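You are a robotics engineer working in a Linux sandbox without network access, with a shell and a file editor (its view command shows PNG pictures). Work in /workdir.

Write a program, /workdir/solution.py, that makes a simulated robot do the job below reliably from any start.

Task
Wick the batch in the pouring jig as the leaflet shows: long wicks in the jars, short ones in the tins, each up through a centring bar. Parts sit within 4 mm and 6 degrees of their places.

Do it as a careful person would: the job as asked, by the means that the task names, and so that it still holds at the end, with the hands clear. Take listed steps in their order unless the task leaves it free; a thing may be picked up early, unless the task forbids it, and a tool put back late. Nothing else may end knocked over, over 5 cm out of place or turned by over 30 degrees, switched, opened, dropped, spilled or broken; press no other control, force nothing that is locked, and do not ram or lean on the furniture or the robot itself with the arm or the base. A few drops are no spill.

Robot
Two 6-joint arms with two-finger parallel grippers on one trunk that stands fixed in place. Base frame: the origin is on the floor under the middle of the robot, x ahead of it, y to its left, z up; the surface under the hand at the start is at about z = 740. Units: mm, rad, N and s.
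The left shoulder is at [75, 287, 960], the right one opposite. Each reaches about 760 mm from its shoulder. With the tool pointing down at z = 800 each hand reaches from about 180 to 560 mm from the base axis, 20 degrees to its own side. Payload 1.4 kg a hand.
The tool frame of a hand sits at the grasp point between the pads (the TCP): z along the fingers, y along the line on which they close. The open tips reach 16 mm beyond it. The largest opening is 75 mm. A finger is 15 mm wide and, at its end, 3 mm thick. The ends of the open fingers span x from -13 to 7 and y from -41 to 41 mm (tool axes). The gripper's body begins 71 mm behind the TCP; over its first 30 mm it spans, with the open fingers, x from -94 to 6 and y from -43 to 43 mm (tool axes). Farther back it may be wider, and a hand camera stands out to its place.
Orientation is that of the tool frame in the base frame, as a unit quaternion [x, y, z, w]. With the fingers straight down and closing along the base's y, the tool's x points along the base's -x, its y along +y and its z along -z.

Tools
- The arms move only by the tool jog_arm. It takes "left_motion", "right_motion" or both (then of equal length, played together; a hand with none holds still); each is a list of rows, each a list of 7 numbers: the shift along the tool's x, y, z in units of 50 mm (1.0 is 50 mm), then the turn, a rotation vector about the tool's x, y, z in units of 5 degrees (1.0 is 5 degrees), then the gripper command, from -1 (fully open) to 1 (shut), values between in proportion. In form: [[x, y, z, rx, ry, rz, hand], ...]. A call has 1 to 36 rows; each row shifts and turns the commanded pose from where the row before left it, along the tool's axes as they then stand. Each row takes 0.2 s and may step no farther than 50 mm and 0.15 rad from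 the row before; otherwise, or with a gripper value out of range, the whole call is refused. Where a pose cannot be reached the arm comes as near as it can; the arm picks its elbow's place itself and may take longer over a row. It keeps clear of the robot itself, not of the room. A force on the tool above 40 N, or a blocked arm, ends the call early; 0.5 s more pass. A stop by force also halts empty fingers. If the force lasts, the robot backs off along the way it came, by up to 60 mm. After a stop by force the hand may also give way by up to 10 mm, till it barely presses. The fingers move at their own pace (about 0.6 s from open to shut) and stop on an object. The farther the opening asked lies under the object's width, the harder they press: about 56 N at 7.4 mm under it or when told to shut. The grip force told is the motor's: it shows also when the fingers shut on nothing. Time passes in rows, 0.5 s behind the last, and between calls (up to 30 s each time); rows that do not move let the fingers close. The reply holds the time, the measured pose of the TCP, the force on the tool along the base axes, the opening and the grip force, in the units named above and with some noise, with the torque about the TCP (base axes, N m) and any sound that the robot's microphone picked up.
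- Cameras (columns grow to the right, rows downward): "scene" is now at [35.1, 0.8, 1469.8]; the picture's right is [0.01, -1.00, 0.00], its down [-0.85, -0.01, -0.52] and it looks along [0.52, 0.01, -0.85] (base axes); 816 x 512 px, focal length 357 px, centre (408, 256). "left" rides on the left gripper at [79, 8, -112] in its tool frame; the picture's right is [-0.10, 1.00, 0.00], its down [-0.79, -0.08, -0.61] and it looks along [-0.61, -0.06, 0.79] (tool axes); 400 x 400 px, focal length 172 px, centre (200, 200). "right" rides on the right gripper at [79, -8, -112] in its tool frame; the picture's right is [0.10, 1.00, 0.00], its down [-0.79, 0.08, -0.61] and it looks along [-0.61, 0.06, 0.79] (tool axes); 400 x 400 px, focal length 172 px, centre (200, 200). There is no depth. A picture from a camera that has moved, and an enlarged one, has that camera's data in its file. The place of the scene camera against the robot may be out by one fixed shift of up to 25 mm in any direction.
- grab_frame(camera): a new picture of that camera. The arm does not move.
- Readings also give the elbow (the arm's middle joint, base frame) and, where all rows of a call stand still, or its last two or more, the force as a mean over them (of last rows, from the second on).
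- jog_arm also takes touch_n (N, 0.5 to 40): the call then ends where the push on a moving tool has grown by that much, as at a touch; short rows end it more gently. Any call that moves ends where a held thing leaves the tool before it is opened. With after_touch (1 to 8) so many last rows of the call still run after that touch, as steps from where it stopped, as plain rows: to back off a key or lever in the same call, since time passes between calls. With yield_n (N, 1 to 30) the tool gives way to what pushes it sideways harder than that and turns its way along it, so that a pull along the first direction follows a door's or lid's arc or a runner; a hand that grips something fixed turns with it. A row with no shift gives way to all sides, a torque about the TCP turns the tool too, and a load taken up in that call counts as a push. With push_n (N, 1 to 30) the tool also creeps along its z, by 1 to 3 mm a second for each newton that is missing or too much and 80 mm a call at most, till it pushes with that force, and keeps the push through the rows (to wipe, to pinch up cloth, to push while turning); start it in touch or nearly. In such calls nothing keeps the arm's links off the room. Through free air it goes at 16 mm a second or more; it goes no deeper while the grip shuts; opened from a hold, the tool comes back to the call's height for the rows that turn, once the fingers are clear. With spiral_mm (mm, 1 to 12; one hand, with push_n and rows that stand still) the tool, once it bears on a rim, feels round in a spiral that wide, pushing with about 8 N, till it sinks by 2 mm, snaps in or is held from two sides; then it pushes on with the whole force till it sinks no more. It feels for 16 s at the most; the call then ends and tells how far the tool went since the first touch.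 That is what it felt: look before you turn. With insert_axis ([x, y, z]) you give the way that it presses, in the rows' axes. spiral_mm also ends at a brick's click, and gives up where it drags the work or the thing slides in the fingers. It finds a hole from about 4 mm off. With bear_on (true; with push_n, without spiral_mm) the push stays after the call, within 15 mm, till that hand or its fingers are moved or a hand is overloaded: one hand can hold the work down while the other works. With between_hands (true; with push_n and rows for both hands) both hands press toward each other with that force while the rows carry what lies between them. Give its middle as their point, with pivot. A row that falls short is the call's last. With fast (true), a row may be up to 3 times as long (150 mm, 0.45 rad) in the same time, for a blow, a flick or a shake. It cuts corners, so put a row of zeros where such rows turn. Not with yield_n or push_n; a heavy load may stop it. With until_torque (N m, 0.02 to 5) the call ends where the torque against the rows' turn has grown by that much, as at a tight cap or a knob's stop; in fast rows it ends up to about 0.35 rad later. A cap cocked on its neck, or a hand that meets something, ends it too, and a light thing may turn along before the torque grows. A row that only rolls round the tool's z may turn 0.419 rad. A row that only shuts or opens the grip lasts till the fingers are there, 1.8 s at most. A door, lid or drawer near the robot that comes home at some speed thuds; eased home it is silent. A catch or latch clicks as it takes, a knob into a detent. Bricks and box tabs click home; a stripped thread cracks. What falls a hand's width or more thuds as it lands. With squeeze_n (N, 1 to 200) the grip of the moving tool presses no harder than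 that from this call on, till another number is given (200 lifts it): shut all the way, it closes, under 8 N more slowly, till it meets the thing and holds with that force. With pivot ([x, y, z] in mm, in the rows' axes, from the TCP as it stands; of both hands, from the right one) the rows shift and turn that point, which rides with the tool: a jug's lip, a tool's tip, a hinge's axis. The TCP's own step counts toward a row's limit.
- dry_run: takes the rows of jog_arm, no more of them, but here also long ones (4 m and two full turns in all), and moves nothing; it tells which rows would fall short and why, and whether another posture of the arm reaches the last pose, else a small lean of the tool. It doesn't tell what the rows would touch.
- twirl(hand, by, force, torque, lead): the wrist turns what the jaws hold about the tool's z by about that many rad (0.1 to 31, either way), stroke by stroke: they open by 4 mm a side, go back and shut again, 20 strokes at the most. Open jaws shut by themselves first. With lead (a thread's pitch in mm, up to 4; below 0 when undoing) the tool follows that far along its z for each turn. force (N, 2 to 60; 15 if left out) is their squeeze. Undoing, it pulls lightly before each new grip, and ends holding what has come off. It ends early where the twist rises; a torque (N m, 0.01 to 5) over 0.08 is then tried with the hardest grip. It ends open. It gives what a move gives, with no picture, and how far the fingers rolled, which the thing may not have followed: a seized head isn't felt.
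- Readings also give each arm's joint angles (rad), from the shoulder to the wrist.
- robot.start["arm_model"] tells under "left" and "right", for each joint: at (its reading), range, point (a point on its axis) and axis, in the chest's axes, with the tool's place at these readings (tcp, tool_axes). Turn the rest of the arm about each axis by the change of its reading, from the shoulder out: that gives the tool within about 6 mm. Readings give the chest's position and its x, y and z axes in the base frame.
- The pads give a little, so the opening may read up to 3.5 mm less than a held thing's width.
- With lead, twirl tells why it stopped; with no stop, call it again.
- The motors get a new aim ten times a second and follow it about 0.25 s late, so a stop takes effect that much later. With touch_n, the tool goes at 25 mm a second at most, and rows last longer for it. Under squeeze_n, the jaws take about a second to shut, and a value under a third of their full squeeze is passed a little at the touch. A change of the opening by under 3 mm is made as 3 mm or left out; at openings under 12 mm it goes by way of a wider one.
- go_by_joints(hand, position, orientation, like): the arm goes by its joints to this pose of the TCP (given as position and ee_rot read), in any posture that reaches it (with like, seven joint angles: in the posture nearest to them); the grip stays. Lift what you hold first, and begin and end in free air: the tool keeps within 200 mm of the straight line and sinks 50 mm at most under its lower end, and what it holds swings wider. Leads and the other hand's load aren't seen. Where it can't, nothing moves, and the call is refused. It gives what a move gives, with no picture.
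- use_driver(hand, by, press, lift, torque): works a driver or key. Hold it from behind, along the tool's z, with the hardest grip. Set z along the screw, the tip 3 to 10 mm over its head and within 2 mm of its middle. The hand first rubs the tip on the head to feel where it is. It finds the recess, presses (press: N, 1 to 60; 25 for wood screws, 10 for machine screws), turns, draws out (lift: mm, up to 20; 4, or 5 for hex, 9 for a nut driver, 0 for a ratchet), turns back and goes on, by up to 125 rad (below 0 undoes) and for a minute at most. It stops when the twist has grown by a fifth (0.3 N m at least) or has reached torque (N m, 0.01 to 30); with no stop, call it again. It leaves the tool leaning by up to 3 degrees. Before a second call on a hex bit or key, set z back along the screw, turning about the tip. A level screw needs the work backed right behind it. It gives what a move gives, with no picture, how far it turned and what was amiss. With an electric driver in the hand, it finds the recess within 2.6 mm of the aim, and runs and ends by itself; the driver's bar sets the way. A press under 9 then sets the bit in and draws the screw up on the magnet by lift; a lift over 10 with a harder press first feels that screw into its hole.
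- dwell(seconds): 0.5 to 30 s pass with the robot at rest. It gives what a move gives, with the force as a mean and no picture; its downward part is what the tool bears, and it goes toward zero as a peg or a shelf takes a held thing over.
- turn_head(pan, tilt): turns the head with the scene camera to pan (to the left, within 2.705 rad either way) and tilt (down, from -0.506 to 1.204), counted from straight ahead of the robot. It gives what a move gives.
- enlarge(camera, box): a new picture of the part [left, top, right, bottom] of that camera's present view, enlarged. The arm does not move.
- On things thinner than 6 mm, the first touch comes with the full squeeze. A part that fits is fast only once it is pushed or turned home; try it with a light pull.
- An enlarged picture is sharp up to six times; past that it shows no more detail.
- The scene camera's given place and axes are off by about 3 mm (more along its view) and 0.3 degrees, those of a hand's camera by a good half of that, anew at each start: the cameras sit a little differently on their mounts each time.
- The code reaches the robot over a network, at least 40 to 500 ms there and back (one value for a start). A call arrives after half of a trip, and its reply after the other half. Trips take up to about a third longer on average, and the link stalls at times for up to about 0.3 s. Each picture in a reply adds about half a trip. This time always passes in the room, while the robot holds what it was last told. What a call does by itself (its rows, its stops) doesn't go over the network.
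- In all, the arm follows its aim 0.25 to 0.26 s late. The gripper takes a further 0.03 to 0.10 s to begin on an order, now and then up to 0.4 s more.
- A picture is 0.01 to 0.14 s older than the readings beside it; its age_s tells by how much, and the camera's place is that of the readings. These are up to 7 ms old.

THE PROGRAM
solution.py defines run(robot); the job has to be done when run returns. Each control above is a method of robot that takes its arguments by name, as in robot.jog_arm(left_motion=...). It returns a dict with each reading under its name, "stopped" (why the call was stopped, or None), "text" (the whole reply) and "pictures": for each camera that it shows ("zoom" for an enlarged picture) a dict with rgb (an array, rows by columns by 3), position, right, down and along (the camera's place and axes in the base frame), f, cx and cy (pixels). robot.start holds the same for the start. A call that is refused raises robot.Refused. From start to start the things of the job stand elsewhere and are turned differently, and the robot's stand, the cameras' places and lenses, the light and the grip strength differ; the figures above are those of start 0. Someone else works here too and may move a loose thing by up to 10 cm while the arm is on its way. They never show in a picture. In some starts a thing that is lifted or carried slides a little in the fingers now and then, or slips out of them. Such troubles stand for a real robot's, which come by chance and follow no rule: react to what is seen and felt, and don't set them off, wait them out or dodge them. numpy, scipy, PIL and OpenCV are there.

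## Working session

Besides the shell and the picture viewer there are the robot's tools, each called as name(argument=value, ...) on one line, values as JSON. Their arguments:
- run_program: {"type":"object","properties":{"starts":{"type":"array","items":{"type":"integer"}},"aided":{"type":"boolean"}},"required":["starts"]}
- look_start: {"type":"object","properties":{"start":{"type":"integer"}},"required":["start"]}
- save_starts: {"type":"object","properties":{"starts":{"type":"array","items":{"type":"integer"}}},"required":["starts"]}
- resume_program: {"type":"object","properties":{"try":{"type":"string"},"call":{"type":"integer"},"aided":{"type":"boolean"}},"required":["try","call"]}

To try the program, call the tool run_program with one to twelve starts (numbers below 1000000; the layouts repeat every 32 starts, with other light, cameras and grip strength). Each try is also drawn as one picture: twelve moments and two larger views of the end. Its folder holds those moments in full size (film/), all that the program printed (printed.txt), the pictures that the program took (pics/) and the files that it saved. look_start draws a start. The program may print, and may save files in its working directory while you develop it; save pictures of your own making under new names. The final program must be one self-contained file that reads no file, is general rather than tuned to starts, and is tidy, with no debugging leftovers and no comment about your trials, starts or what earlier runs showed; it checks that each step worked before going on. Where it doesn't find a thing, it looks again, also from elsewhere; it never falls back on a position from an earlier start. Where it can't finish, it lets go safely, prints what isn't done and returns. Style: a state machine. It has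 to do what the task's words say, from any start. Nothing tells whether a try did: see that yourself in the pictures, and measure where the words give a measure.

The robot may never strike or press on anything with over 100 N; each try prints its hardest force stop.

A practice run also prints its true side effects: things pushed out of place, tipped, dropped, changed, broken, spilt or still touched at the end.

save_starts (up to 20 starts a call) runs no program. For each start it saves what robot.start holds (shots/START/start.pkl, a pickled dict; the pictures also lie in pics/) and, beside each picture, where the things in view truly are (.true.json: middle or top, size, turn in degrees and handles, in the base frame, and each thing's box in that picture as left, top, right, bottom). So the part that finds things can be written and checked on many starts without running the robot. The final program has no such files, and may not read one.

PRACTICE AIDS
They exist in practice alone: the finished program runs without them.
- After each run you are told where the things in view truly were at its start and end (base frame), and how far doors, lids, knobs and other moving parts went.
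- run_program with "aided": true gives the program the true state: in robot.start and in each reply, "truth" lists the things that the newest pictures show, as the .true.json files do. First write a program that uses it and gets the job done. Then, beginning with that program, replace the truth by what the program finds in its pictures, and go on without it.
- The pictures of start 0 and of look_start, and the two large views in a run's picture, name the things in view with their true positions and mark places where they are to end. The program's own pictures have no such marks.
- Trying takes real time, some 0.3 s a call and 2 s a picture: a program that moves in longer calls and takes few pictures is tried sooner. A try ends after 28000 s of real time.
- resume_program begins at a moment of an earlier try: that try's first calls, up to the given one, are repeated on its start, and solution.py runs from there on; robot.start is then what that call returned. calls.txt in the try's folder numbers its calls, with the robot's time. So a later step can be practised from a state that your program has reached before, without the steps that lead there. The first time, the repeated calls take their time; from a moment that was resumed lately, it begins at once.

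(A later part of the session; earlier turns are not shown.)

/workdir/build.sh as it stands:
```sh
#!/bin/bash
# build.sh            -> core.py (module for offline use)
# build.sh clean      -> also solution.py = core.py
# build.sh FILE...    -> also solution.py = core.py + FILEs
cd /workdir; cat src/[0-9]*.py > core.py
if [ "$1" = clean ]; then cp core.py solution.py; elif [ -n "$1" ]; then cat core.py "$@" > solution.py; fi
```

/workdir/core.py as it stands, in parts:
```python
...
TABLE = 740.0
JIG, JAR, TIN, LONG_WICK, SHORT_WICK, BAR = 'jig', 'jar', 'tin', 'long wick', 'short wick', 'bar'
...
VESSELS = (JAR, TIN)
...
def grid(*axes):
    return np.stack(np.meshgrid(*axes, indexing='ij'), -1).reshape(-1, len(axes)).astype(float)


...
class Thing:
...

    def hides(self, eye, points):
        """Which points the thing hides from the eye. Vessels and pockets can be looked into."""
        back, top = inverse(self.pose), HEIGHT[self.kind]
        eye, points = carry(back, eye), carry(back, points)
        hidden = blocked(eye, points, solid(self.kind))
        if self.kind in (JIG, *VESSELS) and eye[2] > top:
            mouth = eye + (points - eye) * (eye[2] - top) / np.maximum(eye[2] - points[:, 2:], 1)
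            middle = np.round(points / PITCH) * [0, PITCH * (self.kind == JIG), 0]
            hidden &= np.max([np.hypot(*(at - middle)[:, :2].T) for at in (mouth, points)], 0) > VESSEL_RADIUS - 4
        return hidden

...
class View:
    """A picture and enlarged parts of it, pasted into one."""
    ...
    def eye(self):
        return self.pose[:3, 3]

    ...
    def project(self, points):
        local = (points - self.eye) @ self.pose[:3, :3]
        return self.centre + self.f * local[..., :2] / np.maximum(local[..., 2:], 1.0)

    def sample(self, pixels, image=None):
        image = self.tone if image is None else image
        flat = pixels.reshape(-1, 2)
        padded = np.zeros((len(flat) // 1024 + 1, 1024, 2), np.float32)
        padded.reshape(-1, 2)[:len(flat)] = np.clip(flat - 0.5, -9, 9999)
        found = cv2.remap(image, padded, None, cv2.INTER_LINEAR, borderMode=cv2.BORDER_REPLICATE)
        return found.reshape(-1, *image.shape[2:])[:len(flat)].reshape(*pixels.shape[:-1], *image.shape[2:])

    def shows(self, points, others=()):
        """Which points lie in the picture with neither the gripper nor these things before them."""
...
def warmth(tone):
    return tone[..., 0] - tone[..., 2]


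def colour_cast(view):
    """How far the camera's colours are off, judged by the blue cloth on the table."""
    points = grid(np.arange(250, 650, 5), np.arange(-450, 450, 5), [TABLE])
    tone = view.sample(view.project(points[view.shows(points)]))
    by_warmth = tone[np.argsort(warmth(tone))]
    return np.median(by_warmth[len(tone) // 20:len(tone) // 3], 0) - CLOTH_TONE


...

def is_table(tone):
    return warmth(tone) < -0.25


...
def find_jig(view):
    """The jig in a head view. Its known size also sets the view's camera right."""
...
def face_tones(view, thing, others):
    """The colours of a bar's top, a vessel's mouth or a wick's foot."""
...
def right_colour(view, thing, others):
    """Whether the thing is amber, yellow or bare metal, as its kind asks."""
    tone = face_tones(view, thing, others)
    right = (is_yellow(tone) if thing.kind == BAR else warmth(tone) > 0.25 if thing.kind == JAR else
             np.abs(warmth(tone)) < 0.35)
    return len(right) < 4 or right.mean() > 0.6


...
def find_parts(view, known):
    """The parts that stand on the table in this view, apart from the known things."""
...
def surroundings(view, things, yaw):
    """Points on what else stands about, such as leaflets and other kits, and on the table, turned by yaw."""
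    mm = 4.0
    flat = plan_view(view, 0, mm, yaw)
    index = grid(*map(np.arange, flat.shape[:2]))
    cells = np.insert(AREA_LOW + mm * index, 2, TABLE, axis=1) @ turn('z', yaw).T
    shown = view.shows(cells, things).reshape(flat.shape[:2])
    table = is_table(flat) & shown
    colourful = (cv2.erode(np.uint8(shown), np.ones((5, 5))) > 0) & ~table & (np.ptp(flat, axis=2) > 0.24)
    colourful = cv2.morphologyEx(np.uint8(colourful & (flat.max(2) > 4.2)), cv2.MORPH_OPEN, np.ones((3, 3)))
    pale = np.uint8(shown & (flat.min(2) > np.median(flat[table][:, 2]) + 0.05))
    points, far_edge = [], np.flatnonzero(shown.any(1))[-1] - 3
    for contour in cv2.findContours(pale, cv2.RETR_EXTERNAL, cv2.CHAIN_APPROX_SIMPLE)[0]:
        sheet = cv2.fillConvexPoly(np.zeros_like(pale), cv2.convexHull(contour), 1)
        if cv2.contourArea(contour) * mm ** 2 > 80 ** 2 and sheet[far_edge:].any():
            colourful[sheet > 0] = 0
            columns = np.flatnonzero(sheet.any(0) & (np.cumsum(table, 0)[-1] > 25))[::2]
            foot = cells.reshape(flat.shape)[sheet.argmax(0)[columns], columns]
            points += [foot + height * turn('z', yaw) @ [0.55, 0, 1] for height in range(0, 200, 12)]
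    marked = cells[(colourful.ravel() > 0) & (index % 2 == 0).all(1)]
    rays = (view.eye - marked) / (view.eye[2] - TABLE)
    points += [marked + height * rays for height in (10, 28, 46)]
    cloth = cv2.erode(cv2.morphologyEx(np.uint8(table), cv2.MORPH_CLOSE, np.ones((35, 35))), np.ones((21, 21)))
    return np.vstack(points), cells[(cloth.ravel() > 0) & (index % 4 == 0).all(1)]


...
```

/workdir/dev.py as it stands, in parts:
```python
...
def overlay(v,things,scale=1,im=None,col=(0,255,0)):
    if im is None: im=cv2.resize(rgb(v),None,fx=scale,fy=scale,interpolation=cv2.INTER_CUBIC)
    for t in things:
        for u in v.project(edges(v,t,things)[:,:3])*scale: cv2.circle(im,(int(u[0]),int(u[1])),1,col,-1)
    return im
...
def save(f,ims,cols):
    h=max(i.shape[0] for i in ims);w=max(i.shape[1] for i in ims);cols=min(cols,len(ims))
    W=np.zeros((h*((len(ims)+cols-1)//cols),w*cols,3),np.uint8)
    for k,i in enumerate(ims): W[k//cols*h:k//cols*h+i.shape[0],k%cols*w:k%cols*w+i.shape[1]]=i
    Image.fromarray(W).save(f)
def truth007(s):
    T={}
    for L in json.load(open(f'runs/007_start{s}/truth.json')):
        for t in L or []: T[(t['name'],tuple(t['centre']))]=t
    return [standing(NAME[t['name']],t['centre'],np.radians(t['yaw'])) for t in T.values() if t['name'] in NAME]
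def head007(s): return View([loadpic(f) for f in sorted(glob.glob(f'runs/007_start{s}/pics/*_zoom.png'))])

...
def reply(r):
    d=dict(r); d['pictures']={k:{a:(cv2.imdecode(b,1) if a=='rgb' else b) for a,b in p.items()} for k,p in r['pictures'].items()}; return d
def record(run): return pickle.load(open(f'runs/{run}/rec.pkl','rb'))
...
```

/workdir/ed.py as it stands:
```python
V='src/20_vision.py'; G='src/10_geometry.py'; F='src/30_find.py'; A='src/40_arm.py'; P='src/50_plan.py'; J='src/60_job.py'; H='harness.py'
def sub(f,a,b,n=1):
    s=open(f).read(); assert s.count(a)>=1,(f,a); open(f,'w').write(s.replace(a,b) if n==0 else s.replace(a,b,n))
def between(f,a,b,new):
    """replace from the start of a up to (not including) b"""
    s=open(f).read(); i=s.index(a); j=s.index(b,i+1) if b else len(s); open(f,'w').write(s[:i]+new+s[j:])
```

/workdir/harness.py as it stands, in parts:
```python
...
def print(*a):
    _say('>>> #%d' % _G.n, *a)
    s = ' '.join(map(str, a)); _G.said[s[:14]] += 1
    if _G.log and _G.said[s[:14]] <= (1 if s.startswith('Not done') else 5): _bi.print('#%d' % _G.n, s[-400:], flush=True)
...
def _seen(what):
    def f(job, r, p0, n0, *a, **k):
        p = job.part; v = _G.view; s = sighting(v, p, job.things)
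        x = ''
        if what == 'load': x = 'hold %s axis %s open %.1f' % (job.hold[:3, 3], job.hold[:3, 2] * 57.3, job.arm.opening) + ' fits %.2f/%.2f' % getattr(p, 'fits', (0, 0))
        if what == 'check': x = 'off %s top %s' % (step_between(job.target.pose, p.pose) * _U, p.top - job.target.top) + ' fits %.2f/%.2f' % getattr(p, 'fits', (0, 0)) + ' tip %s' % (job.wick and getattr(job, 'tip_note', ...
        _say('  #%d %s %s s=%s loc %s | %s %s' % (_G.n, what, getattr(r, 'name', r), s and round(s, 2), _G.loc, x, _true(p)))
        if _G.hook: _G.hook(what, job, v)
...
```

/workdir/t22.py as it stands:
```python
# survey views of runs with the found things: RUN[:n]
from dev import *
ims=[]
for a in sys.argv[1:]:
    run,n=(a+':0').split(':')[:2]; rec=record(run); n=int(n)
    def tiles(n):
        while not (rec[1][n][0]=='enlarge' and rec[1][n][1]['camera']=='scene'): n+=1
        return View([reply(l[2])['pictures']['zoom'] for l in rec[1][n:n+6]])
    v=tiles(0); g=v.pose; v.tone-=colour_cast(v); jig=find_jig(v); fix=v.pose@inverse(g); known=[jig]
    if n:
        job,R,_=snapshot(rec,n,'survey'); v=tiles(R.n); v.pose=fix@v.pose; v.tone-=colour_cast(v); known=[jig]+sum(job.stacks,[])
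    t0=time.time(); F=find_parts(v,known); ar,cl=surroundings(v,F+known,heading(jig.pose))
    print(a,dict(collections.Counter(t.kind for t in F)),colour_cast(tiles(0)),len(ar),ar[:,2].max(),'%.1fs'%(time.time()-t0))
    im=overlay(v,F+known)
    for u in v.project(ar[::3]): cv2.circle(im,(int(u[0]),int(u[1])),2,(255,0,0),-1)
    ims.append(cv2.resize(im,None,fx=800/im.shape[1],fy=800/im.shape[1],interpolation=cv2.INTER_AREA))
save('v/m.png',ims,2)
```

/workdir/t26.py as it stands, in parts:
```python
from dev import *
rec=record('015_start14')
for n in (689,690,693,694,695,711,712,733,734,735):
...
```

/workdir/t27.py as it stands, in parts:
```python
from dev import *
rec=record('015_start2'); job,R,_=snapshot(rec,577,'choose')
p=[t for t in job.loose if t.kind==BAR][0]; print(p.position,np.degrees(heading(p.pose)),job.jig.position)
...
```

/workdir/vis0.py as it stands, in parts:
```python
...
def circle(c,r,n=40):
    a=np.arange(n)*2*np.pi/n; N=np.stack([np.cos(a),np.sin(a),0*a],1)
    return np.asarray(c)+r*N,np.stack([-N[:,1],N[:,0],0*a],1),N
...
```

View /workdir/v/m.png

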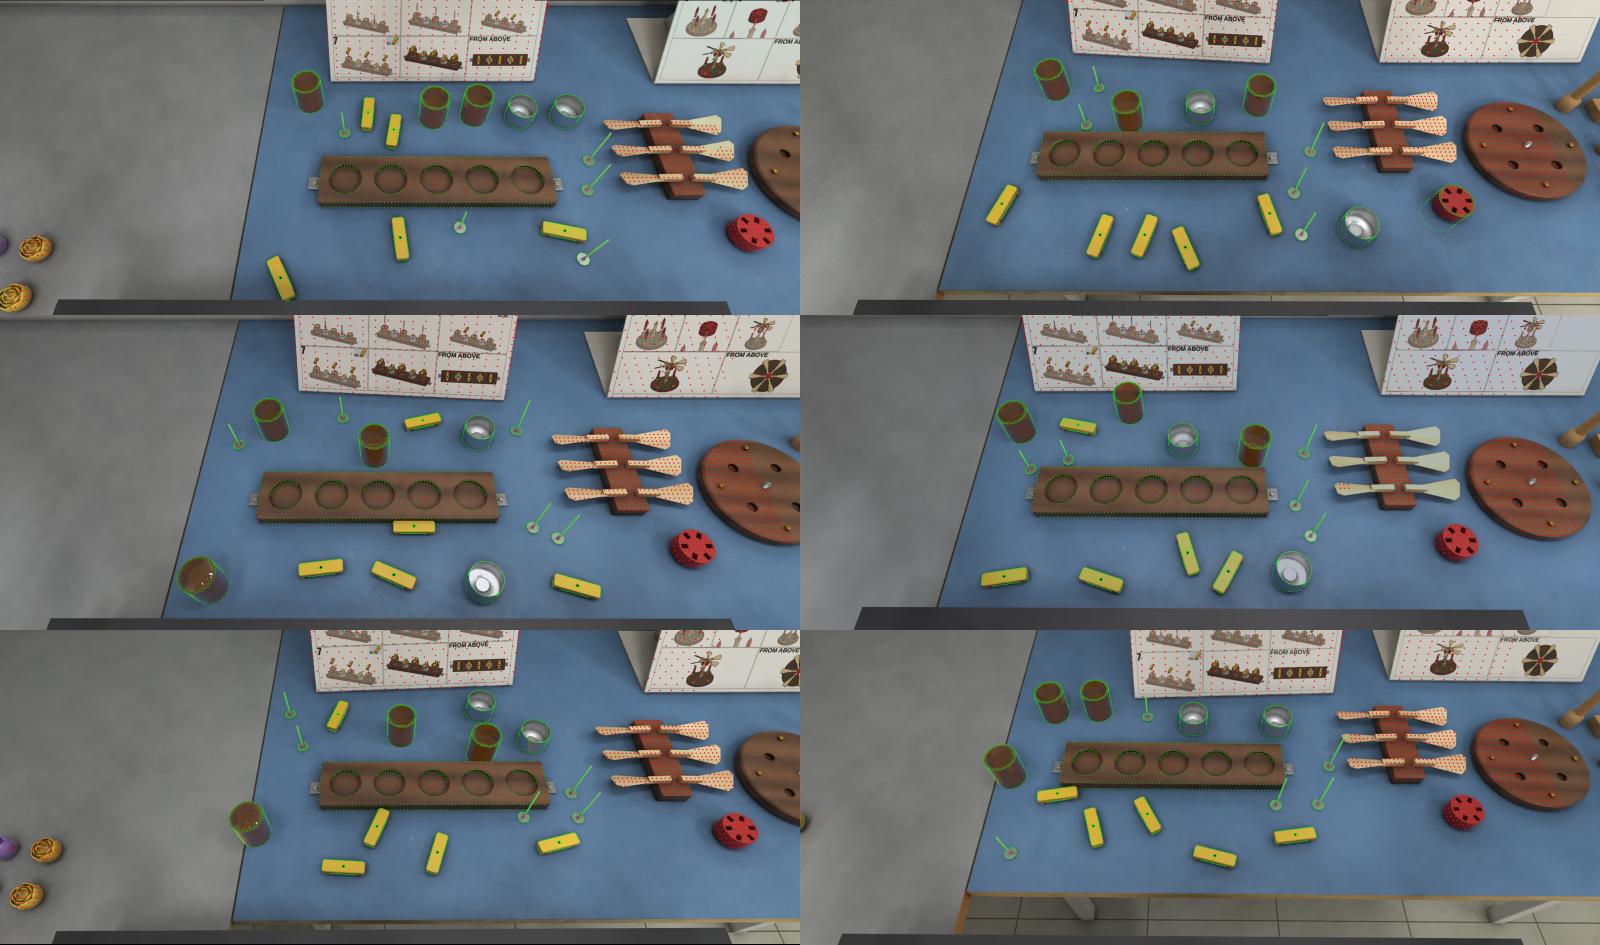

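```bash
cd /workdir && export OMP_NUM_THREADS=1 OPENBLAS_NUM_THREADS=1 && python - <<'E'
from dev import *
for run in ['015_start48','015_start13','015_start2','015_start14','015_start12','015_start47']+[f'007_start{s}' for s in range(12)]:
    if run[:3]=='007': v=head007(int(run[9:]))
    else:
        rec=record(run); n=0
        while not (rec[1][n][0]=='enlarge' and rec[1][n][1]['camera']=='scene'): n+=1
        v=View([reply(l[2])['pictures']['zoom'] for l in rec[1][n:n+6]])
    v.tone-=colour_cast(v); jig=find_jig(v); F=find_parts(v,[jig]); o=[]
    for t in F:
        if t.kind==JAR: c=np.median(face_tones(v,t,F),0); o.append('%.2f/%.2f'%(c[0]-c[1],c[1]-c[2]))
    jp=jig.position; P=grid(np.arange(470,570,3),np.arange(-330,-290,2),[TABLE+30])+[jp[0]-435,jp[1],0]; t=v.sample(v.project(P)); t=t[(t.min(1)>4.85)&~is_table(t)]
    P=grid(np.arange(300,600,8),np.arange(370,500,8),[TABLE])+[0,jp[1],0]; g=v.sample(v.project(P[v.shows(P)]))
    print(run,len(F),o,'vane',np.median(t,0) if len(t) else '','ptp %.2f'%np.median(np.ptp(t,axis=1)) if len(t) else '','grey ptp %.2f'%np.percentile(np.ptp(g,axis=1),90) if len(g) else '')
E
```

```text
015_start48 15 ['0.32/0.26', '0.31/0.33', '0.32/0.34'] vane [5.27 5.16 4.95] ptp 0.34 grey ptp 0.02
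015_start13 16 ['0.32/0.30', '0.34/0.27', '0.35/0.37', '0.91/0.04'] vane [5.28 5.17 4.93] ptp 0.36 grey ptp 0.04
015_start2 15 ['0.30/0.33', '0.28/0.32', '0.30/0.19'] vane [5.34 5.23 4.98] ptp 0.36 grey ptp 0.02
015_start14 15 ['0.29/0.33', '0.33/0.25', '0.32/0.22'] vane [5.23 5.18 5.03] ptp 0.19 grey ptp 0.02
015_start12 15 ['0.33/0.32', '0.30/0.27', '0.36/0.33'] vane [5.31 5.2  4.95] ptp 0.36 grey ptp 0.02
015_start47 15 ['0.32/0.28', '0.32/0.25', '0.31/0.29'] vane [5.28 5.17 4.94] ptp 0.35 grey ptp 0.02
007_start0 15 ['0.30/0.28', '0.32/0.23', '0.34/0.38'] vane [5.28 5.16 4.93] ptp 0.34 grey ptp 0.02
007_start1 15 ['0.27/0.31', '0.33/0.36', '0.35/0.33'] vane [5.27 5.16 4.92] ptp 0.34 grey ptp 0.01
007_start2 15 ['0.28/0.31', '0.30/0.33', '0.31/0.20'] vane [5.34 5.23 4.99] ptp 0.35 grey ptp 0.01
007_start3 15 ['0.32/0.25', '0.35/0.24', '0.35/0.37'] vane [5.32 5.19 4.96] ptp 0.34 grey ptp 0.01
007_start4 15 ['0.29/0.30', '0.33/0.30', '0.31/0.27'] vane [5.26 5.19 5.01] ptp 0.26 grey ptp 0.02
007_start5 15 ['0.30/0.24', '0.33/0.38', '0.35/0.37'] vane [5.27 5.15 4.95] ptp 0.34 grey ptp 0.01
007_start6 15 ['0.34/0.34', '0.33/0.34', '0.34/0.34'] vane [5.19 5.12 4.95] ptp 0.26 grey ptp 0.02
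007_start7 15 ['0.30/0.31', '0.30/0.22', '0.27/0.25'] vane [5.38 5.27 5.02] ptp 0.34 grey ptp 0.02
007_start8 15 ['0.36/0.30', '0.35/0.36', '0.34/0.36'] vane [5.31 5.21 4.96] ptp 0.34 grey ptp 0.01
007_start9 14 ['0.31/0.37', '0.32/0.31', '0.32/0.31'] vane [5.27 5.17 4.97] ptp 0.16 grey ptp 0.02
007_start10 15 ['0.28/0.29', '0.33/0.25', '0.31/0.22'] vane [5.34 5.22 4.98] ptp 0.35 grey ptp 0.02
007_start11 15 ['0.34/0.33', '0.39/0.33', '0.37/0.32'] vane [5.28 5.17 4.97] ptp 0.32 grey ptp 0.01
```

```bash
cd /workdir && export OMP_NUM_THREADS=1 OPENBLAS_NUM_THREADS=1 && python - <<'E'
from ed import *
sub(F,"np.ptp(flat, axis=2) > 0.24","np.ptp(flat, axis=2) > 0.12")
sub(F,"def is_table(tone):","def is_amber(tone):\n    return (warmth(tone) > 0.25) & (tone[..., 0] - tone[..., 1] < 0.6)\n\n\ndef is_table(tone):")
sub(F,"warmth(tone) > 0.25 if thing.kind == JAR","is_amber(tone) if thing.kind == JAR")
E
./build.sh harness.py; python - <<'E'
from dev import *
ims=[]
for s in (9,4,6,10):
    v=head007(s); v.tone-=colour_cast(v); jig=find_jig(v); F=find_parts(v,[jig]); ar,cl=surroundings(v,F+[jig],0)
    im=overlay(v,F+[jig])
    for u in v.project(ar[::3]): cv2.circle(im,(int(u[0]),int(u[1])),2,(255,0,0),-1)
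    ims.append(cv2.resize(im,None,fx=800/im.shape[1],fy=800/im.shape[1],interpolation=cv2.INTER_AREA))
save('v/m.png',ims,2)
E
```

```text
(no output)
```

View /workdir/v/m.png

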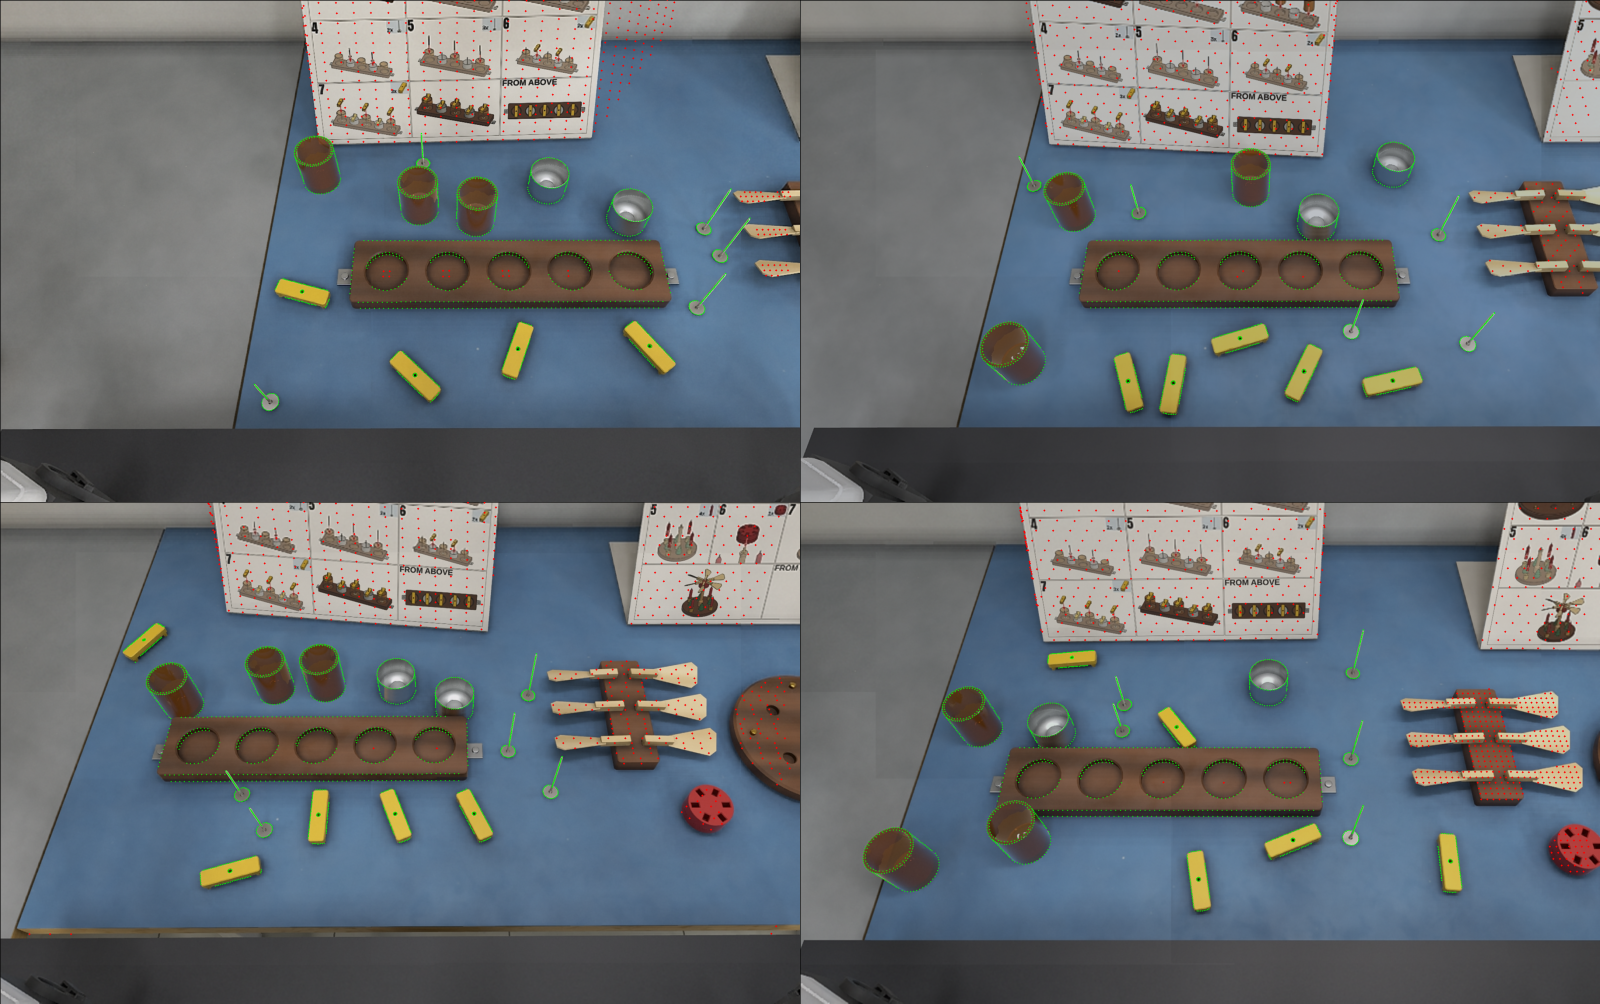

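```bash
cd /workdir && export OMP_NUM_THREADS=1 OPENBLAS_NUM_THREADS=1 && python - <<'E'
from ed import *
sub(F,"    shown = view.shows(cells, things).reshape(flat.shape[:2])\n","""    covered = np.any([thing.hides(view.eye, cells, hollow=False) for thing in things], 0)
    shown = (view.shows(cells) & ~covered).reshape(flat.shape[:2])
""")
sub(G,"def hides(self, eye, points):","def hides(self, eye, points, hollow=True):")
sub(G,"        if self.kind in (JIG, *VESSELS) and eye[2] > top:","        if hollow and self.kind in (JIG, *VESSELS) and eye[2] > top:")
between(F,"            columns = np.flatnonzero(sheet.any(0)","            points += [foot",'''            columns = np.flatnonzero(sheet[:far_edge].any(0) & (table.sum(0) > 25))[::2]
            rows = sheet.argmax(0)[columns]
            foot = cells.reshape(flat.shape)[rows, columns][~table[rows + 2, columns]]
''')
E
./build.sh harness.py; python t22.py 015_start48 015_start13 015_start2 015_start14 && python - <<'E'
from dev import *
for s in (9,4,6,10):
    v=head007(s); v.tone-=colour_cast(v); jig=find_jig(v); F=find_parts(v,[jig]); ar,cl=surroundings(v,F+[jig],0); print(len(ar),min(np.hypot(*(ar-t.position)[:,:2].T).min() for t in F+[jig]))
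E
```

```text
015_start48 {'tin': 2, 'jar': 3, 'bar': 5, 'short wick': 2, 'long wick': 3} [ 0.21  0.09 -0.01] 2593 932.0 1.8s
015_start13 {'tin': 2, 'jar': 3, 'bar': 5, 'long wick': 3, 'short wick': 2} [-0.09 -0.16 -0.19] 4315 932.0 2.1s
015_start2 {'jar': 3, 'tin': 2, 'bar': 5, 'short wick': 2, 'long wick': 3} [0.08 0.05 0.01] 3632 932.0 1.9s
015_start14 {'jar': 3, 'tin': 2, 'bar': 5, 'short wick': 2, 'long wick': 3} [0.34 0.31 0.26] 3892 932.0 1.8s
1212 35.99894465713479
1859 44.397292180590064
3259 25.5023039587923
2581 46.437524961271286
```

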